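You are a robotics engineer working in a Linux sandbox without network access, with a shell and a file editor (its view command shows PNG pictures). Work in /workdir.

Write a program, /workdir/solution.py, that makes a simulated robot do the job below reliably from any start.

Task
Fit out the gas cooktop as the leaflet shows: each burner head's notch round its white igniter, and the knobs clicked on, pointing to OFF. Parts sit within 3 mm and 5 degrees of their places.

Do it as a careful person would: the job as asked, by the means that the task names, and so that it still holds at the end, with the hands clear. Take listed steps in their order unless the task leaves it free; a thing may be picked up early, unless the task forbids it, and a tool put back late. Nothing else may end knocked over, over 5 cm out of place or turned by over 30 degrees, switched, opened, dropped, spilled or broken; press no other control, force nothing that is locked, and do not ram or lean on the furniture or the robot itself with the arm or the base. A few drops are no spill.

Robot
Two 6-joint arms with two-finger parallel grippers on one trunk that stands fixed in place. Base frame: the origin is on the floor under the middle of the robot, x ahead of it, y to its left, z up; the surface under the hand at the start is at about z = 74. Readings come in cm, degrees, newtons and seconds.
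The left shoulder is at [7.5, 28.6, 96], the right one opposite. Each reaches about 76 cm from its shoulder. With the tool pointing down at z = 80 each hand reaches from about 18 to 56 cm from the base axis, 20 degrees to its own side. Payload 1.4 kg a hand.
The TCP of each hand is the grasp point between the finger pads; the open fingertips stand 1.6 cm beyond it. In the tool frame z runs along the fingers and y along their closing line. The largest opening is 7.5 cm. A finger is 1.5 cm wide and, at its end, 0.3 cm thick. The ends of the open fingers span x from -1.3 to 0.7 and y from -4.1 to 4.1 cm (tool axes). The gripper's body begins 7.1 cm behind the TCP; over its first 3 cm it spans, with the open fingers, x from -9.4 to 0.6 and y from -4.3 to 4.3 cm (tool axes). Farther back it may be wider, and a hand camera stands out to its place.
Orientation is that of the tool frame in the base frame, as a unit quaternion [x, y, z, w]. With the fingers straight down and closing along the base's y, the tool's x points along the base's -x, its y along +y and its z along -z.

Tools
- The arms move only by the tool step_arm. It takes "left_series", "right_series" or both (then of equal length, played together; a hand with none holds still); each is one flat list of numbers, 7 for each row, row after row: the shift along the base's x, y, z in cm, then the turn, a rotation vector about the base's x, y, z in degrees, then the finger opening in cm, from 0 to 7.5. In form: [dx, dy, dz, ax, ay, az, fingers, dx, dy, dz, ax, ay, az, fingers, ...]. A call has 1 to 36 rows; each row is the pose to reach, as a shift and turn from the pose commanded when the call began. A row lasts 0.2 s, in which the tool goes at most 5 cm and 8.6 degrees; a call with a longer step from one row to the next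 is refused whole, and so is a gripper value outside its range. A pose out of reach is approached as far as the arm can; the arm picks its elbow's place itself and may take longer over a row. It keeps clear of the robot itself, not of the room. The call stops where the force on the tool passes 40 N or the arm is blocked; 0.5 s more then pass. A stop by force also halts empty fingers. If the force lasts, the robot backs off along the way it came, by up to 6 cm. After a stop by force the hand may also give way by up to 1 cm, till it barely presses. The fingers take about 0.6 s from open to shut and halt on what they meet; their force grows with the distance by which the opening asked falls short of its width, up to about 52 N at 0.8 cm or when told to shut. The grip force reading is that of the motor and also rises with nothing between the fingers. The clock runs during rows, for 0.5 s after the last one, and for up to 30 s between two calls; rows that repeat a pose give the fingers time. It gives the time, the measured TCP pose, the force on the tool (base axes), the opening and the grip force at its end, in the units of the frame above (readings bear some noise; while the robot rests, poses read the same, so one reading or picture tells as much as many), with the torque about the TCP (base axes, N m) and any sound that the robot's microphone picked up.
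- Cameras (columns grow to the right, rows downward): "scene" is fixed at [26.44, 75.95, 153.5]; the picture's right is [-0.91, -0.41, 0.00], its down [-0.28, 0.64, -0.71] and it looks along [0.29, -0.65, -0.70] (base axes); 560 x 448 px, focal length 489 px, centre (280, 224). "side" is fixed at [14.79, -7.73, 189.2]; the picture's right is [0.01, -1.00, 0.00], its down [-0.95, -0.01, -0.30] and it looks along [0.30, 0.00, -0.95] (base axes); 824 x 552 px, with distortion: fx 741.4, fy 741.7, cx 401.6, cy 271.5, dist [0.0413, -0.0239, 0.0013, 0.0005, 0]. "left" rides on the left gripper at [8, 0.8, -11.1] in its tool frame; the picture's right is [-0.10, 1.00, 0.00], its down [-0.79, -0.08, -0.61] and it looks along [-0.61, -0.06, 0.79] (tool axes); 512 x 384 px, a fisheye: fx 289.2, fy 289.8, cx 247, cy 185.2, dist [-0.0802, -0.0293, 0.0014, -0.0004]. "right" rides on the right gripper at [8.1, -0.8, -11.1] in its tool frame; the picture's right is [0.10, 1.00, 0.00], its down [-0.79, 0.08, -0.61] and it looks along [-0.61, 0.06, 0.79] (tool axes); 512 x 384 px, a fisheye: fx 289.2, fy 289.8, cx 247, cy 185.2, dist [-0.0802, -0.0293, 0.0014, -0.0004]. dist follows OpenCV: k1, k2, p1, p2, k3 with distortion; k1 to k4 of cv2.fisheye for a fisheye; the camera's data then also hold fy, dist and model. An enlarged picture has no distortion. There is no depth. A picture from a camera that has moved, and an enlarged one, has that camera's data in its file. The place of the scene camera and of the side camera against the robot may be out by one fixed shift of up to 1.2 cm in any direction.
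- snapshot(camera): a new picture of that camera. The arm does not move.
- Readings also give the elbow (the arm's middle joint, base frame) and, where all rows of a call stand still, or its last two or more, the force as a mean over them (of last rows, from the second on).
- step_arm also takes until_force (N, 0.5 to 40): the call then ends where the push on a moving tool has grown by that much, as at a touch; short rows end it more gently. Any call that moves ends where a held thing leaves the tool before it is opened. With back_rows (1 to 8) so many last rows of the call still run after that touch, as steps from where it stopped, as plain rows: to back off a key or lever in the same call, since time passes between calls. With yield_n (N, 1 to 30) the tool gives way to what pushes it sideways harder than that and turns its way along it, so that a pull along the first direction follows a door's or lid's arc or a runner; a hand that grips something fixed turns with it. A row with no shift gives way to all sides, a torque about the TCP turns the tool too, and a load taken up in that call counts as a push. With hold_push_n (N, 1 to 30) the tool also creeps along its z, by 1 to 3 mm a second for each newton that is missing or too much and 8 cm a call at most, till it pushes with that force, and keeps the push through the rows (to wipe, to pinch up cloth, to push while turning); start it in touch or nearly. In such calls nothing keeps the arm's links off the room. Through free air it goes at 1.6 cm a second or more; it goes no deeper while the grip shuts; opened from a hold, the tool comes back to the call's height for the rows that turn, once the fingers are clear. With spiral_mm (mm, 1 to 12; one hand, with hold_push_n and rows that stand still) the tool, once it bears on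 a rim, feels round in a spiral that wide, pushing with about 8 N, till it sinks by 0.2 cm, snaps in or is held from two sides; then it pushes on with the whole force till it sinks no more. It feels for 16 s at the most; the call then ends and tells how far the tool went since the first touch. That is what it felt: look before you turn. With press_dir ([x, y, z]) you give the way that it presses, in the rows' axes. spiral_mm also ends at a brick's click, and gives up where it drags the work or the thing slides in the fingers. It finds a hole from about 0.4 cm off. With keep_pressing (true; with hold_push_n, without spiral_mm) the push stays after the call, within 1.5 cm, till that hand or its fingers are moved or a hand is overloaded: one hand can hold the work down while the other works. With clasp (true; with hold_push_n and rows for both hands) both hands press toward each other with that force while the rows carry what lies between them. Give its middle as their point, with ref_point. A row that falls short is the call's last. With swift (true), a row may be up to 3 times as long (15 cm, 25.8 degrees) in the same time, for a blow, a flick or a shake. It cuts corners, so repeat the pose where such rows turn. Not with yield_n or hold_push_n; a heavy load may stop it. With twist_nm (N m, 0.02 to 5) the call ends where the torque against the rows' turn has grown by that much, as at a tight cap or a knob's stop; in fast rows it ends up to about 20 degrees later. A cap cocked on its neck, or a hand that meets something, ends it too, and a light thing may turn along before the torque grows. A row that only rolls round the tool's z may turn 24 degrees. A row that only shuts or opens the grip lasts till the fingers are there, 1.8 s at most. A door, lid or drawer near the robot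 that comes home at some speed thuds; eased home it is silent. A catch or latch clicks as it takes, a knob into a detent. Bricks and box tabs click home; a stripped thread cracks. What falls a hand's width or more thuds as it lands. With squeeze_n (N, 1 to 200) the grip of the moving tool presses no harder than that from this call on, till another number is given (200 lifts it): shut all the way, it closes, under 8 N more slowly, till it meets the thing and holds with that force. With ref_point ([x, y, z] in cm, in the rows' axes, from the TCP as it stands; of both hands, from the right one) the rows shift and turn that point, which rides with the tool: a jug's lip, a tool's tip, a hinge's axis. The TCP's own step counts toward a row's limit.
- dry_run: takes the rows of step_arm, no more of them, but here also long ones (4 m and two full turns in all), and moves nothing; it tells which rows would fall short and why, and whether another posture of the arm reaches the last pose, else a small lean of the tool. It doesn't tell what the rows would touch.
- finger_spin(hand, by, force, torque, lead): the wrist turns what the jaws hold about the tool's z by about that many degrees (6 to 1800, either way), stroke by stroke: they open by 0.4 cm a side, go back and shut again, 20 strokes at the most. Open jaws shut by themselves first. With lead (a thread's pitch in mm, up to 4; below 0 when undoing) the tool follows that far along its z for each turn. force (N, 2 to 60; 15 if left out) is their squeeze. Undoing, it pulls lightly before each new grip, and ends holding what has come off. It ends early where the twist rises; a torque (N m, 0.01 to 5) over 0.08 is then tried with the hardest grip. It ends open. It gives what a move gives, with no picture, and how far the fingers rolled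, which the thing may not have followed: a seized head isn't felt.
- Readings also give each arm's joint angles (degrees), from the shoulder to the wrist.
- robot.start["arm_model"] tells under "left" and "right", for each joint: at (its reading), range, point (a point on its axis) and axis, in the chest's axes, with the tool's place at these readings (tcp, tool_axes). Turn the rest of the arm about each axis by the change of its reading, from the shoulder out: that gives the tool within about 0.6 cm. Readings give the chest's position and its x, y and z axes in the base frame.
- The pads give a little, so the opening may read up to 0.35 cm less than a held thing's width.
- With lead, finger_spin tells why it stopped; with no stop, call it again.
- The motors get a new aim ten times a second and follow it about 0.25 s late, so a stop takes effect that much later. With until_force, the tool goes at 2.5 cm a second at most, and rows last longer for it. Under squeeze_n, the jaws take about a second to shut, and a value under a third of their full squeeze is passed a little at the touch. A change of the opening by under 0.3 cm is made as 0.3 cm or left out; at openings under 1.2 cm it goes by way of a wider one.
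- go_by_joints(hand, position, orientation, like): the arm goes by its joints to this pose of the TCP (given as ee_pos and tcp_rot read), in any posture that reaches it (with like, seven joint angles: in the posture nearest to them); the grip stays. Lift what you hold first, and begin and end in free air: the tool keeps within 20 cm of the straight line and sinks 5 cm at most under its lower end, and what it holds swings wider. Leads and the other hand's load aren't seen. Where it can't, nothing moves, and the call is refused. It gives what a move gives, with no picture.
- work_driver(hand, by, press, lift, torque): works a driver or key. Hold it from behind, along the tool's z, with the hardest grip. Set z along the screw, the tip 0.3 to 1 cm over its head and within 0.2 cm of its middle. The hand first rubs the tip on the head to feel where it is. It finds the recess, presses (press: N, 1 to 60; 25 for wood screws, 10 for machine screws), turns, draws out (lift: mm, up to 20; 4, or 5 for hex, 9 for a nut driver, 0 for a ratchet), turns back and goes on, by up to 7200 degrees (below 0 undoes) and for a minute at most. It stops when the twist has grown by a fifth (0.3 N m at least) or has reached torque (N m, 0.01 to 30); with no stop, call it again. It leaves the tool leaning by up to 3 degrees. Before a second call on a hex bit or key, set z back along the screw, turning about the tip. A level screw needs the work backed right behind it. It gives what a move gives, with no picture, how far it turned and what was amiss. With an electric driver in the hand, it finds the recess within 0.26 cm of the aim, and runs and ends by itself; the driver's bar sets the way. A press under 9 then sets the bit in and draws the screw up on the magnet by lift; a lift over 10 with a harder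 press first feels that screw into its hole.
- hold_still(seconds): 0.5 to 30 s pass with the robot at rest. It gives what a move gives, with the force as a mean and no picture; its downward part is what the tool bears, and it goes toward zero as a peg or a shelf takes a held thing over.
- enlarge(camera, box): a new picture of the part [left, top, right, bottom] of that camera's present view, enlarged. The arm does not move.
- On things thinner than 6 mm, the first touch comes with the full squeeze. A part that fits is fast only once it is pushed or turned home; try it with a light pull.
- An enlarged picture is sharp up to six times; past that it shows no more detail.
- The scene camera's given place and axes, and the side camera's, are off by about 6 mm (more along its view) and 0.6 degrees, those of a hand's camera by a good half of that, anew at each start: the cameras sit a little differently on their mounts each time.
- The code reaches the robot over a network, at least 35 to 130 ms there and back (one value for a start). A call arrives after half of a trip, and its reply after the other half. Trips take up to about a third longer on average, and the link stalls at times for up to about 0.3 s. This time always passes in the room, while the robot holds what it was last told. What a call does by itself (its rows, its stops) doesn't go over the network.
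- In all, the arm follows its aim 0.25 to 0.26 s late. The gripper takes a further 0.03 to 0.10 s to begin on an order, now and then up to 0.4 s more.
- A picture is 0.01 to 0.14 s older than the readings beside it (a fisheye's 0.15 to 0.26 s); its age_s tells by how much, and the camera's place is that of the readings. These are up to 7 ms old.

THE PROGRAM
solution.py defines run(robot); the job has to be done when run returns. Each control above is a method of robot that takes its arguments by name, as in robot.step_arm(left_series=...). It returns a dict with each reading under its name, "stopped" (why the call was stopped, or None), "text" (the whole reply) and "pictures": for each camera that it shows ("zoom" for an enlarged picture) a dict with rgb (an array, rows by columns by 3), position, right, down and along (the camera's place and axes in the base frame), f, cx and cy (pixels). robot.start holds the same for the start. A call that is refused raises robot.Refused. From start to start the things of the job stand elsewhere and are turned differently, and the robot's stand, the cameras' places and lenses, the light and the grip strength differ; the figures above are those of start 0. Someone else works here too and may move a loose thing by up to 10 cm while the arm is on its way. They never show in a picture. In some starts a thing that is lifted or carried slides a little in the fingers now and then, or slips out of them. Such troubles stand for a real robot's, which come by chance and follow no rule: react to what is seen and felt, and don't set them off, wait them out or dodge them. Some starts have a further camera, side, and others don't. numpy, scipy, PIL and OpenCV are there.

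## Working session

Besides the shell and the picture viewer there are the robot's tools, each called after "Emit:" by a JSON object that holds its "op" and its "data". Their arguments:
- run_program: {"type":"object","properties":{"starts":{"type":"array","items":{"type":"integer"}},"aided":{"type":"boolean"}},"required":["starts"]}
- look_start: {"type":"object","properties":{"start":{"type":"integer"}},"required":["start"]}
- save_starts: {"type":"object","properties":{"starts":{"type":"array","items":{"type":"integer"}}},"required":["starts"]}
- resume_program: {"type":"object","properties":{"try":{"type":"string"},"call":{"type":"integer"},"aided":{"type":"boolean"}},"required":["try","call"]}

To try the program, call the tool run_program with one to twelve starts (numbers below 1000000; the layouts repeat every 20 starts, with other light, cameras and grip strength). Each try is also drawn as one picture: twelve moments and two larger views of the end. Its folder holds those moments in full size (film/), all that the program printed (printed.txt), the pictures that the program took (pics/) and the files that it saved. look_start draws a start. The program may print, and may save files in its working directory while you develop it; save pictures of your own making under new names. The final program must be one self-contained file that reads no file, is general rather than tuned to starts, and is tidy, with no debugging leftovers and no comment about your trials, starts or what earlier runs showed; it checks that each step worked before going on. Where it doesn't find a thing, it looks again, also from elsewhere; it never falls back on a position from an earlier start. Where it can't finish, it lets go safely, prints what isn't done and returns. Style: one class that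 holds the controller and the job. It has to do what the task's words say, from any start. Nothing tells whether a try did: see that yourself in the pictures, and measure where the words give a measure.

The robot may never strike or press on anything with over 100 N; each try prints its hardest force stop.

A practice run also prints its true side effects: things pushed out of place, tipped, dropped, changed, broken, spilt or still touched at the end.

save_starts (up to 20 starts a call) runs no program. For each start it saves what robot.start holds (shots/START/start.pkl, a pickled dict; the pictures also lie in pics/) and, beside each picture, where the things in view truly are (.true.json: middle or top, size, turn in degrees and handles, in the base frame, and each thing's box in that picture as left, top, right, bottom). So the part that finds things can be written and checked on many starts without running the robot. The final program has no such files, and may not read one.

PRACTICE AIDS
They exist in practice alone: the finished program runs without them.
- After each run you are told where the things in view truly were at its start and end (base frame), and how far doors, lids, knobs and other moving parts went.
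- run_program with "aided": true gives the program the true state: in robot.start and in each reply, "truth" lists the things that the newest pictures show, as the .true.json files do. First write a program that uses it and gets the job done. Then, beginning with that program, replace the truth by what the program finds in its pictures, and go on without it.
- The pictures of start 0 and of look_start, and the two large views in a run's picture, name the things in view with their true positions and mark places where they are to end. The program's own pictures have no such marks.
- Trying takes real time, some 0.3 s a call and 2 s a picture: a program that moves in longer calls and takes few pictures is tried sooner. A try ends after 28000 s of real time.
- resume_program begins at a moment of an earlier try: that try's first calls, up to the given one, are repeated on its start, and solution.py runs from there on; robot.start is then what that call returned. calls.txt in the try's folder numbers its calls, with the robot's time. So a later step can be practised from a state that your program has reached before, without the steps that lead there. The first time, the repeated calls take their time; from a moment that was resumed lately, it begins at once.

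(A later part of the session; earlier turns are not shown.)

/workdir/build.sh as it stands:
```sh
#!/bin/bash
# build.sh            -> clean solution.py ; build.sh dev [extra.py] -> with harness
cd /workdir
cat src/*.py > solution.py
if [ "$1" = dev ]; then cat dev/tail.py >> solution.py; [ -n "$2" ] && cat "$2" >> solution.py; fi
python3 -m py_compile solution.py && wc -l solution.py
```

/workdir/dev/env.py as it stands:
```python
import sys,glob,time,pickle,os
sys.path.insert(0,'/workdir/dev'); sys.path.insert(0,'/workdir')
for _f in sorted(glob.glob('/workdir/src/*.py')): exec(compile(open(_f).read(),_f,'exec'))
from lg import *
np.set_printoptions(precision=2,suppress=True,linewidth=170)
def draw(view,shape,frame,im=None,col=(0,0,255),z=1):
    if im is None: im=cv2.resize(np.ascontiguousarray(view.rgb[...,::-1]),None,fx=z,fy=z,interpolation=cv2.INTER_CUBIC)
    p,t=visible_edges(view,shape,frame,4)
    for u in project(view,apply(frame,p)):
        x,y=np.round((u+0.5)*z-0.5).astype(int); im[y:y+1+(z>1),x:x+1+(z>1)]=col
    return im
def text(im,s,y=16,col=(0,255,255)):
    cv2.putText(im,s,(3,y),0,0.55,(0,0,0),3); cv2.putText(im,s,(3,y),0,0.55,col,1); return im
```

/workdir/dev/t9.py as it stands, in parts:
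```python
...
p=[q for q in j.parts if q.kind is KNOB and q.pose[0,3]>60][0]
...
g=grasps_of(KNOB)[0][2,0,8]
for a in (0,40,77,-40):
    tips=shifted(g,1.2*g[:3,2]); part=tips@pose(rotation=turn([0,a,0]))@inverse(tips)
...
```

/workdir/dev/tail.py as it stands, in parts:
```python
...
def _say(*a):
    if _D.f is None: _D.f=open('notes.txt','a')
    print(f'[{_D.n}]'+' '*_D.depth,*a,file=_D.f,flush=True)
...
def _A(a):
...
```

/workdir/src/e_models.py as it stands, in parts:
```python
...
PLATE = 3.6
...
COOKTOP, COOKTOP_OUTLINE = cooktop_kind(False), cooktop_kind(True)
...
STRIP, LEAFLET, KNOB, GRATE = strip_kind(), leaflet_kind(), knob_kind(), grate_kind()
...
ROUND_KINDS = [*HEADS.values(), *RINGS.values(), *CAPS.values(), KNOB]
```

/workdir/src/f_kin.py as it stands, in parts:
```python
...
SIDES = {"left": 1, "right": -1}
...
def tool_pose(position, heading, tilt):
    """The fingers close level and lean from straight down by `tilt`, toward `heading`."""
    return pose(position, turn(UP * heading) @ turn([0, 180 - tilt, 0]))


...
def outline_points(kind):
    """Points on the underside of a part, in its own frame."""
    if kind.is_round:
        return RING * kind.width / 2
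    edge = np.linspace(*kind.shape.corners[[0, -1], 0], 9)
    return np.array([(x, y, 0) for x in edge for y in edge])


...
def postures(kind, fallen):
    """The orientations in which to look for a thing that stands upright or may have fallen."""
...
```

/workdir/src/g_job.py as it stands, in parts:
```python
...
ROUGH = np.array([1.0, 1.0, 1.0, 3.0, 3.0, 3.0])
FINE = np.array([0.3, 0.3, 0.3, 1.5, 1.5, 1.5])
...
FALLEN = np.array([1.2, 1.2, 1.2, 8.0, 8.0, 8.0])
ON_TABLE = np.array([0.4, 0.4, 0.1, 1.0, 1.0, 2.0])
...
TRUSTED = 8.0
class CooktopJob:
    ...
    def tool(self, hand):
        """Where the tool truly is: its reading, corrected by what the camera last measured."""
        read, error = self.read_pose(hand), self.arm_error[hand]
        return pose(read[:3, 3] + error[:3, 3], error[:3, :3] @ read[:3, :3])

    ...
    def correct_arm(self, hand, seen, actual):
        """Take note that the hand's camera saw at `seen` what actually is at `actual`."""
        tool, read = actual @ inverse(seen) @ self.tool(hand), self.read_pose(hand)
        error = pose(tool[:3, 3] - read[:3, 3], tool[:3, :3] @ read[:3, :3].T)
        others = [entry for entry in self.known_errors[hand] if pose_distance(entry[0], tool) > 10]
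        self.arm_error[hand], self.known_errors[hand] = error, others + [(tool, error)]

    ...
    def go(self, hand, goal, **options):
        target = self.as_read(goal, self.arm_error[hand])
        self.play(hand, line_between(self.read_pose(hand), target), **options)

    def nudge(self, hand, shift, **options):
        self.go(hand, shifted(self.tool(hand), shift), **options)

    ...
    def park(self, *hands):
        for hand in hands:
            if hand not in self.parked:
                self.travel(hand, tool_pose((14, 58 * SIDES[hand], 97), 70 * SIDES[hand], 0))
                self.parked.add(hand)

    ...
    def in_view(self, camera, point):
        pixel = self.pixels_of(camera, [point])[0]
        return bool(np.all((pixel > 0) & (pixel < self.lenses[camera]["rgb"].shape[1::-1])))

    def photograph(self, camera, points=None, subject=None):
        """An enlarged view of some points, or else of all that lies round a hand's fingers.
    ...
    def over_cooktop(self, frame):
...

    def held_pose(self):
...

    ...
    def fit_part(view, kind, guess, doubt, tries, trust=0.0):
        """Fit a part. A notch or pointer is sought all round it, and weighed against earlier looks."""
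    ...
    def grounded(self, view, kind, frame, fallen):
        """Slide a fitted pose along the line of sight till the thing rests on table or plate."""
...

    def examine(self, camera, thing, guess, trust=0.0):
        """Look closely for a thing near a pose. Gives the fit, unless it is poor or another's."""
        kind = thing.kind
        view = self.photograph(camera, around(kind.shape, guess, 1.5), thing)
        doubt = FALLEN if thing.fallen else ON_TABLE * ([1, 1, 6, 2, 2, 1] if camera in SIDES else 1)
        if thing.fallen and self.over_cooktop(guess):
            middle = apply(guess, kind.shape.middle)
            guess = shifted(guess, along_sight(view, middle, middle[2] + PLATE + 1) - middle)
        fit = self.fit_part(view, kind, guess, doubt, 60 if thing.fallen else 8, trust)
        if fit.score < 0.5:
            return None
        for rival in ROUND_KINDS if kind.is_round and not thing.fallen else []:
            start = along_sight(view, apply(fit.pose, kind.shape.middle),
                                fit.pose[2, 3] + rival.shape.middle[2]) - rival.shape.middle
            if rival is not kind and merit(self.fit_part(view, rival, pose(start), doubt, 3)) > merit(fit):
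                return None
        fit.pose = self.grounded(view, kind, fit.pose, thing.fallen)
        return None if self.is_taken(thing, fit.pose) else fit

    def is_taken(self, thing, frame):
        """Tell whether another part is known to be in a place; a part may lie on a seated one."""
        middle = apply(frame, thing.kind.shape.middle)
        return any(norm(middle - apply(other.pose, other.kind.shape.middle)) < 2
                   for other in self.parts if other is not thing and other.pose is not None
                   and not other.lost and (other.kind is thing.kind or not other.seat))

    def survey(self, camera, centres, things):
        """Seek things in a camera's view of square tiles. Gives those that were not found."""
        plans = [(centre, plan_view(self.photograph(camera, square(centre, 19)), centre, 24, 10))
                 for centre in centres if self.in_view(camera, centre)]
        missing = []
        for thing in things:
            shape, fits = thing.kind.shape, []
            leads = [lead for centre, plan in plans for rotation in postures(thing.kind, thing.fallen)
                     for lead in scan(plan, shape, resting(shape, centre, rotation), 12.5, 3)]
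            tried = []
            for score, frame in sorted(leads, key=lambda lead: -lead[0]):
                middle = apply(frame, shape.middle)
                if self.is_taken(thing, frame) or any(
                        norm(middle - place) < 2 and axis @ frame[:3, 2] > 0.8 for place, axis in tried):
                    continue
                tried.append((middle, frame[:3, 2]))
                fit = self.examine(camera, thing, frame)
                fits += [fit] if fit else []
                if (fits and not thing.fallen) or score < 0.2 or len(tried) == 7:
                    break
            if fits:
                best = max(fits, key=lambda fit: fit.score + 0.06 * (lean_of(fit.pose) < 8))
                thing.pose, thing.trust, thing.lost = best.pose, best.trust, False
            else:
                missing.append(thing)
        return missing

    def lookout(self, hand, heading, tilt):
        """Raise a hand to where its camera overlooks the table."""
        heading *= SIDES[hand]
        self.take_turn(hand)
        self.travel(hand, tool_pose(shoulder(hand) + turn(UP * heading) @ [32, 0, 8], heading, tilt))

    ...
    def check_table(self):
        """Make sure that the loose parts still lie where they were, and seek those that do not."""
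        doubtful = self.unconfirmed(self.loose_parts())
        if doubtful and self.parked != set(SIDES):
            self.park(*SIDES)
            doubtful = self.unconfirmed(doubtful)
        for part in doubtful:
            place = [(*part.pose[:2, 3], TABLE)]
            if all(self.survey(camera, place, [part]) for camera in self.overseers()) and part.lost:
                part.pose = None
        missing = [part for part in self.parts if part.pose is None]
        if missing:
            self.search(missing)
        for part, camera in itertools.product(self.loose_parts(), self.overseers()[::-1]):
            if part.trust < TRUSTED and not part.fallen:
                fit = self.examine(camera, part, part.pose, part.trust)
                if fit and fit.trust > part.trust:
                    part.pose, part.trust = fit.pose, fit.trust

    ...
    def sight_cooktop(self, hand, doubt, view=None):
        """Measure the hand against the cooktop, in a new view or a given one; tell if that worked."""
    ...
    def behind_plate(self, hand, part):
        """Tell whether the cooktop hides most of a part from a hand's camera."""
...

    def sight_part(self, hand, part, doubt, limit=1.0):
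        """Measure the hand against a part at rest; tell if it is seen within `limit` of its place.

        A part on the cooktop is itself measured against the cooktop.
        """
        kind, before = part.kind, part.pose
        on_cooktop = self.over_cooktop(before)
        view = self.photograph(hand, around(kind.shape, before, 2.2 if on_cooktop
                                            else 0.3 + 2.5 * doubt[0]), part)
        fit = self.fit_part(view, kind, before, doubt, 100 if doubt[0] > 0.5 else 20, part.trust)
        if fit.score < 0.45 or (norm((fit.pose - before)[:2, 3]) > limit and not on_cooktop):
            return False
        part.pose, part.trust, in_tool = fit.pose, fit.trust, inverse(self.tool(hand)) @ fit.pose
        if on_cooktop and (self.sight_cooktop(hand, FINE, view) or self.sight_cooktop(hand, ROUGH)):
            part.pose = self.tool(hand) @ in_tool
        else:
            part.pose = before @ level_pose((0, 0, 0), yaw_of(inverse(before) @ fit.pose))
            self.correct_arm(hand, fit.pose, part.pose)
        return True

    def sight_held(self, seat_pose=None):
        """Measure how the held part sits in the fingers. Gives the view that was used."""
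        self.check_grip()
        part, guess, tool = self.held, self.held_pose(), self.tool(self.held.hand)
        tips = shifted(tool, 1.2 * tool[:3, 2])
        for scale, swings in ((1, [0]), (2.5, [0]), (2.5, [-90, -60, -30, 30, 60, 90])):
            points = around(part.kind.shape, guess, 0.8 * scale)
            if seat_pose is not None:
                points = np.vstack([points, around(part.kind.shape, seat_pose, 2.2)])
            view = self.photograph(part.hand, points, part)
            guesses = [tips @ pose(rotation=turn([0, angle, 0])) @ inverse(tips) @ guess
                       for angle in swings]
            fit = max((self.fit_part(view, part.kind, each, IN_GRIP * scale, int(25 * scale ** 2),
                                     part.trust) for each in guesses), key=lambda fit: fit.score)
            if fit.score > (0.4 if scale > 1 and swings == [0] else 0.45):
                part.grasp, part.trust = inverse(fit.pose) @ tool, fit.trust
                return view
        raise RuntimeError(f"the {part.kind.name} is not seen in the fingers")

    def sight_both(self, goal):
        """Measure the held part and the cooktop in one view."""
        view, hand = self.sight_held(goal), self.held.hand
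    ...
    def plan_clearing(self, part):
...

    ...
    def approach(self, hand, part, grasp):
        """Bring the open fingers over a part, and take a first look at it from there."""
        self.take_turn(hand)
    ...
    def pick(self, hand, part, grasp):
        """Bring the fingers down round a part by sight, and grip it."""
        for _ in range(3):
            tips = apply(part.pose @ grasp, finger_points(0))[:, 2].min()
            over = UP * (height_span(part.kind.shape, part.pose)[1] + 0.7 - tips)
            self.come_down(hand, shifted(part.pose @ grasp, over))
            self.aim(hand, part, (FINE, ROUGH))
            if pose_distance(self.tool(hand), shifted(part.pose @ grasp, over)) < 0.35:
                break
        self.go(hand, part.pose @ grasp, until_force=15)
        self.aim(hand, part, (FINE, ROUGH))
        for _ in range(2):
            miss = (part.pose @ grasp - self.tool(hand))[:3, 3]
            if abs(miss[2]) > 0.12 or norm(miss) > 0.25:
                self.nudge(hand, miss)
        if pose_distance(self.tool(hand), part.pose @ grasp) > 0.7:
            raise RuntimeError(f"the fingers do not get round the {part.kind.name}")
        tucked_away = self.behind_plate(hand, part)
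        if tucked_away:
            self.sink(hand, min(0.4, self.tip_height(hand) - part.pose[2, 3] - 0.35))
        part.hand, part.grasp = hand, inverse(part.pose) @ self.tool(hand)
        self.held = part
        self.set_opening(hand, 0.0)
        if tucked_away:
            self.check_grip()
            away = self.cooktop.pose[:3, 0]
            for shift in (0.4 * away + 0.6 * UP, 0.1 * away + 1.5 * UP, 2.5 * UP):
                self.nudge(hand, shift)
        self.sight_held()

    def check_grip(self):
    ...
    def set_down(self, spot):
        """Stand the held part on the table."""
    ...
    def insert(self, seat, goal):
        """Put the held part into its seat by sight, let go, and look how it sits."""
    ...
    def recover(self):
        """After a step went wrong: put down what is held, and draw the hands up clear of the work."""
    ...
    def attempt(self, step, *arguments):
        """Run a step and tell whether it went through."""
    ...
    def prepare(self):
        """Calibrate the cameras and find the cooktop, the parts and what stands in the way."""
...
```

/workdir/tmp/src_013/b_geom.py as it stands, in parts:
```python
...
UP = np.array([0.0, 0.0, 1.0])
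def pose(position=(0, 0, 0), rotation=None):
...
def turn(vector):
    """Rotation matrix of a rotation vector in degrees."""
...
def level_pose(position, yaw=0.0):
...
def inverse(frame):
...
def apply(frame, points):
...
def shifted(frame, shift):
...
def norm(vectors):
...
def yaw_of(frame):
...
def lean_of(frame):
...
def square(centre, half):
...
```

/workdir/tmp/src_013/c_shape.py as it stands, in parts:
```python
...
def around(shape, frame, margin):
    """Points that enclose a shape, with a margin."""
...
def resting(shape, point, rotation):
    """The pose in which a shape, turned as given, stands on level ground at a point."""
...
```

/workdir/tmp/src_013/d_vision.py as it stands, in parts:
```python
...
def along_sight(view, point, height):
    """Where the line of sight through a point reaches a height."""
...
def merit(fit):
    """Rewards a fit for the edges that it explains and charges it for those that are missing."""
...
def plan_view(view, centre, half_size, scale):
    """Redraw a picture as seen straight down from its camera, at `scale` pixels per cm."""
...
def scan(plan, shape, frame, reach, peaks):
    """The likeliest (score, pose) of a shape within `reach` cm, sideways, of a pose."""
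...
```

```bash
cd /workdir; sed -i 's/for a in (0,40,77,-40)/for a in (-77,-100,-130)/' dev/t9.py; python3 dev/t9.py | tail -3; cat > dev/x2.py <<'E'
def DEV(job):
    job.prepare()
    far=[p for p in job.parts if p.kind is KNOB and p.pose[0,3]>64]
    for k in range(5):
        def step():
            job.check_table()
            if far[0].pose[0,3]<64 and lean_of(far[0].pose)<8: far.clear(); return
            m=job.plan_clearing(far[0]); _say('MOVE',_A(m))
            if not np.isfinite(m.cost): raise RuntimeError('no plan')
            job.approach(m.hand,m.part,m.grasp); job.pick(m.hand,m.part,m.grasp); job.set_down(m.goal)
        if not job.attempt(step): job.recover()
        if not far: break
    job.park(*SIDES)
E
./build.sh dev dev/x2.py
```

```text
-77 grasp tilt -37 cost 3.5 lean 0 (35,-11 h140 t37) signed -37 0.3s
-100 grasp tilt -60 cost 12.2 lean 12 (35,-11 h140 t48) signed -48 0.4s
-130 grasp tilt -90 cost 26.3 lean 42 (36,-18 h-90 t48) signed -48 0.5s
1952 solution.py
```

Emit:
{"op": "run_program", "data": {"starts": [9,29,49,69], "aided": true}}

```text
start 9: the program ran to its end; ended at 212 s after 147 calls; force stops 1, the hardest at 46 N; side effects: none; picture: runs/016_start9/film.png
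truly, at the start (base frame, cm): large burner head middle [34.7, 0.4, 75.2], turned -126.0 degrees; large flame ring middle [27.9, -11.6, 74.7], turned -60.0 degrees; large burner cap middle [53.1, -38.2, 74.7], turned -111.0 degrees; burner grate middle [70.0, 32.3, 76.9], turned -38.0 degrees; small burner head middle [35.1, 24.2, 75.2], turned -15.0 degrees; small flame ring middle [46.3, -55.4, 74.7], turned -143.0 degrees; small burner cap middle [39.6, -44.1, 74.7], turned -162.0 degrees; burner grate middle [75.0, -49.7, 76.9], turned -155.0 degrees; control knob middle [68.2, -9.7, 75.2], turned -169.0 degrees; control knob middle [32.9, 9.1, 75.2], turned -93.0 degrees
truly, at the end (base frame, cm): large burner head middle [34.7, 0.4, 75.2], turned -126.0 degrees; large flame ring middle [27.9, -11.6, 74.7], turned -60.0 degrees; large burner cap middle [53.1, -38.2, 74.7], turned -111.0 degrees; burner grate middle [70.0, 32.3, 76.9], turned -38.0 degrees; small burner head middle [35.1, 24.2, 75.2], turned -15.0 degrees; small flame ring middle [46.3, -55.4, 74.7], turned -143.0 degrees; small burner cap middle [39.6, -44.1, 74.7], turned -162.0 degrees; burner grate middle [75.0, -49.7, 76.9], turned -155.0 degrees; control knob middle [67.3, -9.7, 75.2], turned -170.0 degrees; control knob middle [32.9, 9.1, 75.2], turned -93.0 degrees
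Trouble: the control knob is not seen in the fingers
Trouble: the right arm was stopped: stopped in row 2 (right hand): the force on the tool passed its limit at 46 N (the readings are from after the stop); the commanded pose is now the measured one
Trouble: the control knob is turned otherwise than it seemed
Trouble: the control knob is turned otherwise than it seemed
Trouble: the control knob is turned otherwise than it seemed
Trouble: the control knob is turned otherwise than it seemed

start 29: the program ran to its end; ended at 173 s after 114 calls; force stops 0; side effects: none; picture: runs/016_start29/film.png
truly, at the start (base frame, cm): large burner head middle [34.7, 0.4, 75.2], turned -126.0 degrees; large flame ring middle [27.9, -11.6, 74.7], turned -60.0 degrees; large burner cap middle [53.1, -38.2, 74.7], turned -111.0 degrees; burner grate middle [70.0, 32.3, 76.9], turned -38.0 degrees; small burner head middle [35.1, 24.2, 75.2], turned -15.0 degrees; small flame ring middle [46.3, -55.4, 74.7], turned -143.0 degrees; small burner cap middle [39.6, -44.1, 74.7], turned -162.0 degrees; burner grate middle [75.0, -49.7, 76.9], turned -155.0 degrees; control knob middle [68.2, -9.7, 75.2], turned -169.0 degrees; control knob middle [32.9, 9.1, 75.2], turned -93.0 degrees
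truly, at the end (base frame, cm): large burner head middle [34.7, 0.4, 75.2], turned -126.0 degrees; large flame ring middle [27.9, -11.6, 74.7], turned -60.0 degrees; large burner cap middle [53.1, -38.2, 74.7], turned -111.0 degrees; burner grate middle [70.0, 32.3, 76.9], turned -38.0 degrees; small burner head middle [35.1, 24.2, 75.2], turned -15.0 degrees; small flame ring middle [46.3, -55.4, 74.7], turned -143.0 degrees; small burner cap middle [39.6, -44.1, 74.7], turned -162.0 degrees; burner grate middle [75.0, -49.7, 76.9], turned -155.0 degrees; control knob middle [70.6, -1.1, 75.2], turned -178.0 degrees; control knob middle [32.9, 9.1, 75.2], turned -93.0 degrees
Trouble: the control knob is not seen in the fingers
Trouble: the right arm was stopped: stopped in row 4 (right hand): the held thing left the tool; the commanded pose is now the measured one
Trouble: the control knob is not in the fingers
Trouble: the control knob is not in the fingers
Trouble: no plan
Trouble: no plan
Trouble: no plan

start 49: the program ran to its end; ended at 186 s after 153 calls; force stops 1, the hardest at 44 N; side effects: none; picture: runs/016_start49/film.png
truly, at the start (base frame, cm): large burner head middle [34.7, 0.4, 75.2], turned -126.0 degrees; large flame ring middle [27.9, -11.6, 74.7], turned -60.0 degrees; large burner cap middle [53.1, -38.2, 74.7], turned -111.0 degrees; burner grate middle [70.0, 32.3, 76.9], turned -38.0 degrees; small burner head middle [35.1, 24.2, 75.2], turned -15.0 degrees; small flame ring middle [46.3, -55.4, 74.7], turned -143.0 degrees; small burner cap middle [39.6, -44.1, 74.7], turned -162.0 degrees; burner grate middle [75.0, -49.7, 76.9], turned -155.0 degrees; control knob middle [68.2, -9.7, 75.2],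 turned -169.0 degrees; control knob middle [32.9, 9.1, 75.2], turned -93.0 degrees
truly, at the end (base frame, cm): large burner head middle [34.7, 0.4, 75.2], turned -126.0 degrees; large flame ring middle [27.9, -11.6, 74.7], turned -60.0 degrees; large burner cap middle [53.1, -38.2, 74.7], turned -111.0 degrees; burner grate middle [70.0, 32.3, 76.9], turned -38.0 degrees; small burner head middle [35.1, 24.2, 75.2], turned -15.0 degrees; small flame ring middle [46.3, -55.4, 74.7], turned -143.0 degrees; small burner cap middle [39.6, -44.1, 74.7], turned -162.0 degrees; burner grate middle [75.0, -49.7, 76.9], turned -155.0 degrees; control knob middle [36.9, -11.7, 75.2], turned -105.0 degrees; control knob middle [32.9, 9.1, 75.2], turned -93.0 degrees
Trouble: the control knob is not seen in the fingers
Trouble: the right arm was stopped: stopped in row 2 (right hand): the force on the tool passed its limit at 44 N (the readings are from after the stop); the commanded pose is now the measured one

start 69: the program ran to its end; ended at 131 s after 120 calls; force stops 1, the hardest at 46 N; side effects: none; picture: runs/016_start69/film.png
truly, at the start (base frame, cm): large burner head middle [34.7, 0.4, 75.2], turned -126.0 degrees; large flame ring middle [27.9, -11.6, 74.7], turned -60.0 degrees; large burner cap middle [53.1, -38.2, 74.7], turned -111.0 degrees; burner grate middle [70.0, 32.3, 76.9], turned -38.0 degrees; small burner head middle [35.1, 24.2, 75.2], turned -15.0 degrees; small flame ring middle [46.3, -55.4, 74.7], turned -143.0 degrees; small burner cap middle [39.6, -44.1, 74.7], turned -162.0 degrees; burner grate middle [75.0, -49.7, 76.9], turned -155.0 degrees; control knob middle [68.2, -9.7, 75.2], turned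 -169.0 degrees; control knob middle [32.9, 9.1, 75.2], turned -93.0 degrees
truly, at the end (base frame, cm): large burner head middle [34.7, 0.4, 75.2], turned -126.0 degrees; large flame ring middle [27.9, -11.6, 74.7], turned -60.0 degrees; large burner cap middle [53.1, -38.2, 74.7], turned -111.0 degrees; burner grate middle [70.0, 32.3, 76.9], turned -38.0 degrees; small burner head middle [35.1, 24.2, 75.2], turned -15.0 degrees; small flame ring middle [46.3, -55.4, 74.7], turned -143.0 degrees; small burner cap middle [39.6, -44.1, 74.7], turned -162.0 degrees; burner grate middle [75.0, -49.7, 76.9], turned -155.0 degrees; control knob middle [67.8, -9.0, 75.2], turned -170.0 degrees; control knob middle [32.9, 9.1, 75.2], turned -93.0 degrees
Trouble: the control knob is not seen in the fingers
Trouble: the right arm was stopped: stopped in row 2 (right hand): the force on the tool passed its limit at 46 N (the readings are from after the stop); the commanded pose is now the measured one
Trouble: no plan
Trouble: no plan
Trouble: no plan
Trouble: no plan
```

```bash
cd /workdir; grep -h "enlarge keys" runs/016_start9/notes.txt | head -1; for r in 016_start9 016_start49; do echo == $r; sed -n '/MOVE/,$p' runs/$r/notes.txt | grep -v "examine" | sed 's/ right hand out of reach.*short by/ SHORT/; s/  */ /g' | cut -c1-150 | head -64; done
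```

```text
[2]  enlarge keys ['stopped', 'text', '1.92 times; it has an f, cx and cy of its own', 'truth', 'pictures']
== 016_start9
[49] MOVE move 36.8 right T(68.46,-10.28,77.42 h1.4 t45.0) -> T(36.00,-12.43,77.42 h90.0 t45.0) final=False
[49] approach right control knob T(-0.08,-0.43,3.42 h80.0 t45.0)
[50] ~r n5 d[0. 0. 0.] r0.0 got[-0.02 0.11 -0.04] F[ 0.3 -0.4 -0.1] w5.3/0.1 
[50] travel right T(68.46,-10.28,77.42 h1.4 t45.0)
[51] ~r n25 d[ 41.84 13.56 -12.46] r52.9 got[ 41.66 13.73 -12.42] F[-1.8 0.1 -0.3] w5.3/0.1 
[52] ~r n18 d[12.38 34.12 -2.72] r31.0 got[12.53 33.96 -2.84] F[0.7 0.4 0.1] w5.3/0.1 
[53] find cooktop s0.58 c110 d[ 0.83 -0.42 0.13] r[-0. -1. -0.9] 0.5s
[53] err [ 0.11 -0.43 -0.56] [-3.63 0.37 1.94]
[53] pick right control knob T(-0.08,-0.43,3.42 h80.0 t45.0)
[54] ~r n10 d[ 0.75 -0.6 -2.9 ] r1.6 got[ 0.7 -0.7 -2.65] F[ 0.1 -0.4 0.9] w5.3/0.0 
[55] find cooktop s0.60 c131 d[-0.21 0.17 -0.09] r[0.3 0.1 0.5] 0.1s
[55] err [ 0.29 -0.69 -0.44] [-3.95 0.32 1.44]
[56] ~r n10 d[-0.13 0.35 -0.37] r1.3 got[-0.09 0.32 -0.37] F[-1.4 -1.1 0.6] w5.3/0.1 
[57] find cooktop s0.57 c118 d[0.01 0. 0.03] r[-0. 0. -0.1] 0.3s
[57] err [ 0.28 -0.68 -0.46] [-3.94 0.28 1.53]
[58] ~r n5 d[-0.04 0.02 -1.25] r0.2 got[ 0.04 0.06 -1.23] F[0.9 0.7 0.9] w5.3/0.1 {'until_force': 15} 
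[59] find cooktop s0.61 c113 d[ 0.02 -0.02 -0.08] r[ 0.2 -0.5 0.6] 0.1s
[59] err [ 0.23 -0.76 -0.47] [-4.12 0.79 0.94]
[59] sink right 0.40
[60] ~r n5 d[ 0. 0. -0.48] r0.0 got[ 0.16 0.02 -0.2 ] F[0.3 0.7 1.2] w5.3/0.0 
[61] ~r n5 d[ 0. 0. -0.28] r0.0 got[ 0.11 0.05 -0.14] F[-0.1 0.3 2. ] w5.3/0.1 
[61] -> True
[62] ~r n5 d[0. 0. 0.] r0.0 got[ 0.01 0.09 -0.02] F[-2.3 -1.9 2.5] w3.25/51.3 
[63] ~r n5 d[ 0.4 -0. 0.6] r0.0 got[ 0.17 -0.09 0.13] F[1.1 0.9 1.4] w3.25/51.3 
[64] ~r n5 d[ 0.1 -0. 1.5] r0.0 got[-0.3 -0.13 0.69] F[ 0.9 -0.2 -3.9] w3.25/51.1 
[65] ~r n5 d[0. 0. 2.5] r0.0 got[-0.39 0.08 0.64] F[ 11.2 2.9 -28. ] w3.25/51.0 
[66] find control knob s0.28 c76 d[-0.75 0.03 -0.31] r[ 0.1 -3. 0.1] 0.4s
[67] find control knob s0.28 c44 d[0.3 0.09 0.02] r[-12.4 -3.3 -0.2] 0.4s
[68] find control knob s0.25 c11 d[-0.51 -2.1 0.28] r[-9. -6.7 0. ] 0.4s
[68] find control knob s0.30 c45 d[-0.84 -0.51 -0.55] r[-37.4 -3.4 -0.1] 0.4s
[68] yaw 2 ev2.6
[68] find control knob s0.36 c71 d[-0.79 -0.57 0.51] r[-18.8 -0.4 4.4] 0.4s
[68] yaw -24 ev3.6
[68] find control knob s0.35 c36 d[-0.76 0.96 -0.63] r[-26.1 -12.1 0.2] 0.4s
[68] yaw -64 ev1.4
[68] find control knob s0.28 c42 d[ 0.27 1.01 -0.62] r[ -9.2 -13.2 -0. ] 0.4s
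[68] find control knob s0.30 c43 d[ 0.83 1.42 -1.31] r[ -8.2 -32.7 1.3] 0.4s
[68] yaw 0 ev0.0
[68] !! TROUBLE in sight_held the control knob is not seen in the fingers 
[68] recover
[68] set_down (36.00,-12.00,74.00 y-110.0 l0.0)
[68] travel right T(35.89,-11.92,77.09 h-30.6 t45.5)
[69] ~r n7 d[0. 0. 6.09] r0.0 got[-0.06 -0.01 -0.4 ] F[ 5.4 1.2 -5.9] w3.25/51.2 stopped in row 2 (right hand): the force on the tool passed its limit
[69] !! TROUBLE in travel the right arm was stopped: stopped in row 2 (right hand): the force on the tool passed its limit at 46 N (the readings are f
[69] give_up_held
[69] sink right 20
[70] ~r n5 d[ 0. 0. -0.5] r0.0 got[-0.03 -0.04 -0.15] F[ 4.8 1.7 -2.8] w3.25/51.5 stops so far: 1, the hardest at 46 N
[71] ~r n5 d[ 0. 0. -0.5] r0.0 got[-0.01 -0.01 -0.15] F[-0.5 -0.6 -0.7] w3.25/51.1 stops so far: 1, the hardest at 46 N
[72] ~r n5 d[0. 0. 0.55] r0.0 got[-0.01 0.06 0.14] F[ 1.7 -0.4 -3.6] w3.25/50.9 stops so far: 1, the hardest at 46 N
[72] -> False
[72] release
[73] ~r n5 d[0. 0. 0.] r0.0 got[0.2 0.04 0.38] F[ 2.6 0.5 -1.1] w5.33/0.2 stops so far: 1, the hardest at 46 N
[74] ~r n5 d[0. 0. 2.12] r0.0 got[-0.06 0.06 2.07] F[ 1.6 0.3 -0.3] w5.33/0.1 stops so far: 1, the hardest at 46 N
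[75] ~r n5 d[0. 0. 1.98] r0.0 got[0.06 0.02 2.05] F[-0.4 -0.6 -1.5] w5.33/0.1 stops so far: 1, the hardest at 46 N
[75] check_table
[76] unconfirmed [('control knob', '(68.07,-10.33,74.88 y-78.6 l3.7)', True)]
[76] travel right T(14.00,-58.00,97.00 h-70.0 t0.0)
[77] ~r n25 d[-34.37 -45.66 9.4 ] r54.1 got[-34.37 -45.94 9.38] F[ 1.8 -0.5 0.1] w5.33/0.1 stops so far: 1, the hardest at 46 N
[78] ~r n15 d[-20.55 -1.89 4.93] r28.4 got[-20.5 -1.81 5. ] F[ 0.8 -0.5 -0.3] w5.33/0.1 stops so far: 1, the hardest at 46 N
[78] unconfirmed [('control knob', '(68.07,-10.33,74.88 y-78.6 l3.7)', True)]
[78] survey side [1] [1]
[80] find control knob s0.68 c76 d[-0.07 0.04 -0.54] r[-4.4 3.1 0. ] 0.2s
[80] yaw 0 ev0.0
[81] find control knob s0.56 c88 d[-0.12 -0.12 -0.23] r[3.1 4.9 0. ] 0.5s
== 016_start49
[72] MOVE move 50.1 right T(67.28,-9.24,77.57 h1.3 t45.0) -> T(36.00,-12.33,77.57 h90.0 t45.0) final=False
[72] approach right control knob T(-0.06,-0.33,3.57 h80.0 t45.0)
[73] ~r n5 d[0. 0. 0.] r0.0 got[-0.01 -0.04 0. ] F[ 0.7 1. -0.3] w5.3/0.0 
[73] travel right T(67.28,-9.24,77.57 h1.3 t45.0)
[74] ~r n25 d[ 41.66 14.39 -12.35] r52.7 got[ 41.54 14.68 -12.25] F[-2.2 1.1 1. ] w5.3/0.1 
[75] ~r n18 d[11.49 34.47 -2.82] r30.9 got[11.66 34.4 -2.64] F[-2.3 -0.9 -0.6] w5.3/0.0 
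[76] find cooktop s0.68 c124 d[ 0.81 -0.88 -0.11] r[ 0.7 -1.4 0.4] 0.4s
[76] err [-1.09 0.53 -0.43] [-4.32 0.78 1.67]
[76] pick right control knob T(-0.06,-0.33,3.57 h80.0 t45.0)
[77] ~r n10 d[ 0.67 -1.09 -3.43] r1.3 got[ 0.6 -1.36 -3.54] F[-2.2 -0.1 0.6] w5.3/0.1 
[78] find cooktop s0.54 c104 d[-0.08 0.14 -0.06] r[-0. -0.6 0.7] 0.2s
[78] err [-1.03 0.27 -0.48] [-4.29 1.4 1.02]
[79] ~r n10 d[0.01 0.53 0.16] r1.7 got[-0.08 0.49 0.19] F[0.8 0.4 0.1] w5.3/0.1 
[80] find cooktop s0.55 c104 d[-0.02 -0.02 0.05] r[ 0.1 -0. 0.2] 0.2s
[80] err [-1.02 0.26 -0.53] [-4.35 1.46 0.83]
[81] ~r n5 d[ 0.08 0.05 -1.1 ] r0.5 got[ 0.07 0.04 -1.19] F[1. 0.5 1. ] w5.3/0.1 {'until_force': 15} 
[82] find cooktop s0.58 c103 d[ 0.01 -0.03 0.01] r[-0.1 -0.2 0.1] 0.2s
[82] err [-1.04 0.27 -0.58] [-4.29 1.67 0.76]
[83] ~r n5 d[ 0.03 -0.01 0.14] r0.0 got[0.31 0.11 0.35] F[-2.7 -1.1 0.1] w5.3/0.0 
[84] ~r n2 d[-0.28 -0.12 -0.21] r0.0 got[-0.23 -0.14 -0.38] F[2.8 1.2 0.6] w5.3/0.1 
[84] sink right 0.40
[85] ~r n2 d[ 0. 0. -0.48] r0.0 got[ 0.02 0.02 -0.17] F[-1.1 -0.9 1.6] w5.3/0.1 
[86] ~r n2 d[ 0. 0. -0.31] r0.0 got[ 0.15 0.06 -0.15] F[0.5 0.3 1.6] w5.3/0.1 
[87] ~r n2 d[ 0. 0. -0.25] r0.0 got[ 0.1 -0.03 -0.13] F[0. 0.1 2.3] w5.3/0.0 
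[87] -> True
[88] ~r n2 d[0. 0. 0.] r0.0 got[0.07 0.04 0.02] F[ 0.4 -0.4 4.1] w3.25/50.9 
[89] ~r n5 d[0.4 0. 0.6] r0.0 got[-0.02 -0.12 0.08] F[-1.9 -0.8 0.2] w3.25/50.6 
[90] ~r n5 d[0.1 0. 1.5] r0.0 got[-0.25 -0.08 0.7 ] F[ 1.9 -0.2 -2.5] w3.25/50.8 
[91] ~r n5 d[0. 0. 2.5] r0.0 got[-0.31 0.04 0.63] F[ 11.2 3.8 -26.9] w3.25/50.9 
[92] find control knob s0.32 c103 d[-0.84 0.16 -0.02] r[ 0.8 -0.3 0.4] 0.4s
[92] yaw 4 ev3.1
[93] find control knob s0.32 c69 d[-0.33 0.29 0.09] r[ 9.6 -1.2 -1.5] 0.4s
[93] yaw -66 ev0.2
[94] find control knob s0.37 c24 d[-1.02 -1.59 0.19] r[-12. -4.7 -0. ] 0.4s
[94] yaw 0 ev0.0
[94] find control knob s0.33 c56 d[-0.66 0.04 -1.04] r[-56.3 9. 2.6] 0.4s
[94] yaw -122 ev0.2
[94] find control knob s0.43 c72 d[-0.46 -0.07 0.23] r[-18.7 3.9 0.5] 0.4s
[94] yaw -140 ev0.8
[94] find control knob s0.28 c64 d[-0.02 0.43 -0.26] r[ 7.9 3.1 -0. ] 0.5s
[94] find control knob s0.34 c27 d[ 0.01 0.63 -0.02] r[-39.1 -5. 0.2] 0.4s
[94] yaw 0 ev0.0
[94] find control knob s0.34 c25 d[ 0.22 1.69 -0.01] r[-9. -3.3 -1. ] 0.4s
[94] yaw 0 ev0.0
[94] !! TROUBLE in sight_held the control knob is not seen in the fingers 
[94] recover
[94] set_down (36.00,-12.00,74.00 y-110.0 l0.0)
[94] travel right T(36.00,-11.98,76.95 h-29.9 t46.4)
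[95] ~r n7 d[0. 0. 6.1] r0.0 got[0.11 0.11 0.61] F[-0.5 -1.1 0. ] w1.21/0.1 stopped in row 2 (right hand): the force on the tool passed its limit at 4
[95] !! TROUBLE in travel the right arm was stopped: stopped in row 2 (right hand): the force on the tool passed its limit at 44 N (the readings are f
[95] give_up_held
[95] sink right 20
[96] ~r n5 d[ 0. 0. -0.5] r0.0 got[-0.11 -0.11 -0.66] F[-1.7 -1.4 0.4] w0.0/39.4 stops so far: 1, the hardest at 44 N
[97] ~r n5 d[ 0. 0. -0.5] r0.0 got[ 0.07 0.06 -0.26] F[-0.1 0.2 1.6] w0.0/39.1 stops so far: 1, the hardest at 44 N
[98] ~r n5 d[ 0. 0. -0.5] r0.0 got[ 0.26 0.03 -0.04] F[-0.9 -0.2 3.3] w0.0/39.5 stops so far: 1, the hardest at 44 N
[99] ~r n5 d[ 0. 0. -0.5] r0.0 got[ 0.5 0.19 -0.09] F[-1.7 -1.2 4.7] w0.0/38.5 stops so far: 1, the hardest at 44 N
[100] ~r n5 d[0. 0. 0.8] r0.0 got[-0.17 -0.07 0.2 ] F[2.4 1.3 1.7] w0.0/39.7 stops so far: 1, the hardest at 44 N
[100] -> False
[100] release
[101] ~r n5 d[0. 0. 0.] r0.0 got[-0.16 0. 0.01] F[-2. -1. 0.5] w5.3/0.1 stops so far: 1, the hardest at 44 N
[102] ~r n5 d[0. 0. 2.56] r0.0 got[-0.44 -0.18 1.76] F[ 2.7 1.2 -1. ] w5.3/0.0 stops so far: 1, the hardest at 44 N
[103] ~r n5 d[0. 0. 0.81] r0.0 got[-0.07 0. 0.7 ] F[ 0.4 0.1 -0.9] w5.3/0.2 stops so far: 1, the hardest at 44 N
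[104] ~r n5 d[0. 0. 1.79] r0.0 got[0.02 0.04 1.82] F[-0.6 0.2 -0.3] w5.3/0.0 stops so far: 1, the hardest at 44 N
[104] check_table
```

```bash
cd /workdir; python3 - <<'E'
def rep(a,b):
    global s
    assert s.count(a)==1,(s.count(a),a)
    s=s.replace(a,b)
def block(start,end,new):
    global s
    i=s.index(start); j=s.index(end,i); s=s[:i]+new+s[j:]
p='src/g_job.py'; s=open(p).read()
rep('''        tucked_away = self.behind_plate(hand, part)
        if tucked_away:
''','''        tucked_away = self.behind_plate(hand, part)
        if tucked_away:
''')
rep('''        if tucked_away:
            self.check_grip()
            away = self.cooktop.pose[:3, 0]
            for shift in (0.4 * away + 0.6 * UP, 0.1 * away + 1.5 * UP, 2.5 * UP):
                self.nudge(hand, shift)
        self.sight_held()
''','''        self.check_grip()
        self.draw_out(hand, tucked_away)
        self.sight_held()

    def draw_out(self, hand, tucked_away):
        """Slide the held part clear of the plate's overhanging edge, and lift it past that."""
        outline = apply(inverse(self.cooktop.pose) @ self.held_pose(), outline_points(self.held.kind))
        x, y, half_x, half_y = COOKTOP.blocks[0, :4]
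        offsets = outline[:, :2] - [x, y]
        outside = abs(offsets) - [half_x, half_y]
        point = np.argmin(outside.max(1))
        axis, way = np.argmax(outside[point]), max(0, 0.8 - outside[point].max())
        if (way or tucked_away) and not self.over_cooktop(self.held_pose()):
            away = self.cooktop.pose[:3, axis] * np.sign(offsets[point, axis])
            start = shifted(self.tool(hand), way * away)
            for rise, nod in ((0.3, 1), (0.4, 1), (1.8, 3), (3.0, 5), (4.5, 6)):
                goal = shifted(start, rise * UP) @ pose(rotation=turn([0, -nod * tucked_away, 0]))
                self.go(hand, goal, until_force=12)
''')
block('''    def examine(''','''    def is_taken(''','''    def examine(self, camera, thing, guess, fallen=False, trust=0.0):
        """Look closely for a thing near a pose. Gives the fit, unless it is poor or another's."""
        kind = thing.kind
        view = self.photograph(camera, around(kind.shape, guess, 1.5), thing)
        doubt = FALLEN if fallen else ON_TABLE * ([1, 1, 6, 2, 2, 1] if camera in SIDES else 1)
        if fallen and self.over_cooktop(guess):
            middle = apply(guess, kind.shape.middle)
            guess = shifted(guess, along_sight(view, middle, middle[2] + PLATE + 1) - middle)
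        fit = self.fit_part(view, kind, guess, doubt, 60 if fallen else 8, trust)
        if fit.score < 0.5:
            return None
        for rival in ROUND_KINDS if kind.is_round and not fallen else []:
            start = along_sight(view, apply(fit.pose, kind.shape.middle),
                                fit.pose[2, 3] + rival.shape.middle[2]) - rival.shape.middle
            if rival is not kind and merit(self.fit_part(view, rival, pose(start), doubt, 3)) > merit(fit):
                return None
        fit.pose, fit.fallen = self.grounded(view, kind, fit.pose, fallen), fallen
        return None if self.is_taken(thing, fit.pose) else fit

''')
block('''    def survey(''','''    def lookout(''','''    def follow_leads(self, camera, plans, thing, fallen):
        """Examine the places where a thing is likeliest to stand, or to have fallen; give the fits."""
        shape, fits, tried = thing.kind.shape, [], []
        leads = [lead for centre, plan in plans for rotation in postures(thing.kind, fallen)
                 for lead in scan(plan, shape, resting(shape, centre, rotation), 12.5, 3)]
        for score, frame in sorted(leads, key=lambda lead: -lead[0]):
            middle = apply(frame, shape.middle)
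            if self.is_taken(thing, frame) or any(
                    norm(middle - place) < 2 and axis @ frame[:3, 2] > 0.8 for place, axis in tried):
                continue
            tried.append((middle, frame[:3, 2]))
            fits += filter(None, [self.examine(camera, thing, frame, fallen)])
            if (fits and not fallen) or score < 0.2 or len(tried) == 7:
                break
        return fits

    def survey(self, camera, centres, things):
        """Seek things in a camera's view of square tiles. Gives those that were not found."""
        plans = [(centre, plan_view(self.photograph(camera, square(centre, 19)), centre, 24, 10))
                 for centre in centres if self.in_view(camera, centre)]
        missing = []
        for thing in things:
            fits = self.follow_leads(camera, plans, thing, False)
            if thing.fallen and not any(fit.score > 0.75 and fit.trust > TRUSTED for fit in fits):
                fits += self.follow_leads(camera, plans, thing, True)
            if fits:
                best = max(fits, key=lambda fit: fit.score - 0.06 * fit.fallen)
                thing.pose, thing.trust = best.pose, best.trust
                thing.lost, thing.fallen = False, best.fallen
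            else:
                missing.append(thing)
        return missing

''')
rep("fit = self.examine(camera, part, part.pose, part.trust)","fit = self.examine(camera, part, part.pose, trust=part.trust)")
rep('''        if on_cooktop and (self.sight_cooktop(hand, FINE, view) or self.sight_cooktop(hand, ROUGH)):
            part.pose = self.tool(hand) @ in_tool
        else:
            part.pose = before @ level_pose((0, 0, 0), yaw_of(inverse(before) @ fit.pose))
            self.correct_arm(hand, fit.pose, part.pose)
        return True
''','''        if on_cooktop and (self.sight_cooktop(hand, FINE, view) or self.sight_cooktop(hand, ROUGH)):
            part.pose = self.tool(hand) @ in_tool
            return True
        if part.fallen:
            part.pose = shifted(fit.pose, apply(before - fit.pose, kind.shape.middle))
        else:
            part.pose = before @ level_pose((0, 0, 0), yaw_of(inverse(before) @ fit.pose))
        self.correct_arm(hand, fit.pose, part.pose)
        return True
''')
open(p,'w').write(s)
E
python3 - <<'E'
import sys; sys.path.insert(0,'/workdir'); 
exec(open('/workdir/dev/env.py').read())
T=tool_pose((0,0,0),0,45); print(180-lean_of(T@pose(rotation=turn([0,-5,0]))))
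E
./build.sh dev dev/x2.py
```

```text
50.0
1973 solution.py
```

Emit:
{"op": "run_program", "data": {"starts": [9,29,49,69], "aided": true}}

```text
start 9: the program ran to its end; ended at 123 s after 91 calls; force stops 0; side effects: none; picture: runs/017_start9/film.png
truly, at the start (base frame, cm): large burner head middle [34.7, 0.4, 75.2], turned -126.0 degrees; large flame ring middle [27.9, -11.6, 74.7], turned -60.0 degrees; large burner cap middle [53.1, -38.2, 74.7], turned -111.0 degrees; burner grate middle [70.0, 32.3, 76.9], turned -38.0 degrees; small burner head middle [35.1, 24.2, 75.2], turned -15.0 degrees; small flame ring middle [46.3, -55.4, 74.7], turned -143.0 degrees; small burner cap middle [39.6, -44.1, 74.7], turned -162.0 degrees; burner grate middle [75.0, -49.7, 76.9], turned -155.0 degrees; control knob middle [68.2, -9.7, 75.2], turned -169.0 degrees; control knob middle [32.9, 9.1, 75.2], turned -93.0 degrees
truly, at the end (base frame, cm): large burner head middle [34.7, 0.4, 75.2], turned -126.0 degrees; large flame ring middle [27.9, -11.6, 74.7], turned -60.0 degrees; large burner cap middle [53.1, -38.2, 74.7], turned -111.0 degrees; burner grate middle [70.0, 32.3, 76.9], turned -38.0 degrees; small burner head middle [35.1, 24.2, 75.2], turned -15.0 degrees; small flame ring middle [46.3, -55.4, 74.7], turned -143.0 degrees; small burner cap middle [39.6, -44.1, 74.7], turned -162.0 degrees; burner grate middle [75.0, -49.7, 76.9], turned -155.0 degrees; control knob middle [35.5, -11.2, 75.2], turned -84.0 degrees; control knob middle [32.9, 9.1, 75.2], turned -93.0 degrees

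start 29: the program ran to its end; ended at 123 s after 86 calls; force stops 0; side effects: none; picture: runs/017_start29/film.png
truly, at the start (base frame, cm): large burner head middle [34.7, 0.4, 75.2], turned -126.0 degrees; large flame ring middle [27.9, -11.6, 74.7], turned -60.0 degrees; large burner cap middle [53.1, -38.2, 74.7], turned -111.0 degrees; burner grate middle [70.0, 32.3, 76.9], turned -38.0 degrees; small burner head middle [35.1, 24.2, 75.2], turned -15.0 degrees; small flame ring middle [46.3, -55.4, 74.7], turned -143.0 degrees; small burner cap middle [39.6, -44.1, 74.7], turned -162.0 degrees; burner grate middle [75.0, -49.7, 76.9], turned -155.0 degrees; control knob middle [68.2, -9.7, 75.2], turned -169.0 degrees; control knob middle [32.9, 9.1, 75.2], turned -93.0 degrees
truly, at the end (base frame, cm): large burner head middle [34.7, 0.4, 75.2], turned -126.0 degrees; large flame ring middle [27.9, -11.6, 74.7], turned -60.0 degrees; large burner cap middle [53.1, -38.2, 74.7], turned -111.0 degrees; burner grate middle [70.0, 32.3, 76.9], turned -38.0 degrees; small burner head middle [35.1, 24.2, 75.2], turned -15.0 degrees; small flame ring middle [46.3, -55.4, 74.7], turned -143.0 degrees; small burner cap middle [39.6, -44.1, 74.7], turned -162.0 degrees; burner grate middle [75.0, -49.7, 76.9], turned -155.0 degrees; control knob middle [36.6, -7.1, 75.2], turned -85.0 degrees; control knob middle [32.9, 9.1, 75.2], turned -93.0 degrees

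start 49: the program ran to its end; ended at 128 s after 115 calls; force stops 0; side effects: none; picture: runs/017_start49/film.png
truly, at the start (base frame, cm): large burner head middle [34.7, 0.4, 75.2], turned -126.0 degrees; large flame ring middle [27.9, -11.6, 74.7], turned -60.0 degrees; large burner cap middle [53.1, -38.2, 74.7], turned -111.0 degrees; burner grate middle [70.0, 32.3, 76.9], turned -38.0 degrees; small burner head middle [35.1, 24.2, 75.2], turned -15.0 degrees; small flame ring middle [46.3, -55.4, 74.7], turned -143.0 degrees; small burner cap middle [39.6, -44.1, 74.7], turned -162.0 degrees; burner grate middle [75.0, -49.7, 76.9], turned -155.0 degrees; control knob middle [68.2, -9.7, 75.2], turned -169.0 degrees; control knob middle [32.9, 9.1, 75.2], turned -93.0 degrees
truly, at the end (base frame, cm): large burner head middle [34.7, 0.4, 75.2], turned -126.0 degrees; large flame ring middle [27.9, -11.6, 74.7], turned -60.0 degrees; large burner cap middle [53.1, -38.2, 74.7], turned -111.0 degrees; burner grate middle [70.0, 32.3, 76.9], turned -38.0 degrees; small burner head middle [35.1, 24.2, 75.2], turned -15.0 degrees; small flame ring middle [46.3, -55.4, 74.7], turned -143.0 degrees; small burner cap middle [39.6, -44.1, 74.7], turned -162.0 degrees; burner grate middle [75.0, -49.7, 76.9], turned -155.0 degrees; control knob middle [36.9, -11.5, 75.2], turned -84.0 degrees; control knob middle [32.9, 9.1, 75.2], turned -93.0 degrees

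start 69: the program ran to its end; ended at 120 s after 108 calls; force stops 0; side effects: none; picture: runs/017_start69/film.png
truly, at the start (base frame, cm): large burner head middle [34.7, 0.4, 75.2], turned -126.0 degrees; large flame ring middle [27.9, -11.6, 74.7], turned -60.0 degrees; large burner cap middle [53.1, -38.2, 74.7], turned -111.0 degrees; burner grate middle [70.0, 32.3, 76.9], turned -38.0 degrees; small burner head middle [35.1, 24.2, 75.2], turned -15.0 degrees; small flame ring middle [46.3, -55.4, 74.7], turned -143.0 degrees; small burner cap middle [39.6, -44.1, 74.7], turned -162.0 degrees; burner grate middle [75.0, -49.7, 76.9], turned -155.0 degrees; control knob middle [68.2, -9.7, 75.2], turned -169.0 degrees; control knob middle [32.9, 9.1, 75.2], turned -93.0 degrees
truly, at the end (base frame, cm): large burner head middle [34.7, 0.4, 75.2], turned -126.0 degrees; large flame ring middle [27.9, -11.6, 74.7], turned -60.0 degrees; large burner cap middle [53.1, -38.2, 74.7], turned -111.0 degrees; burner grate middle [70.0, 32.3, 76.9], turned -38.0 degrees; small burner head middle [35.1, 24.2, 75.2], turned -15.0 degrees; small flame ring middle [46.3, -55.4, 74.7], turned -143.0 degrees; small burner cap middle [39.6, -44.1, 74.7], turned -162.0 degrees; burner grate middle [75.0, -49.7, 76.9], turned -155.0 degrees; control knob middle [35.3, -10.7, 75.2], turned -84.0 degrees; control knob middle [32.9, 9.1, 75.2], turned -93.0 degrees
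```

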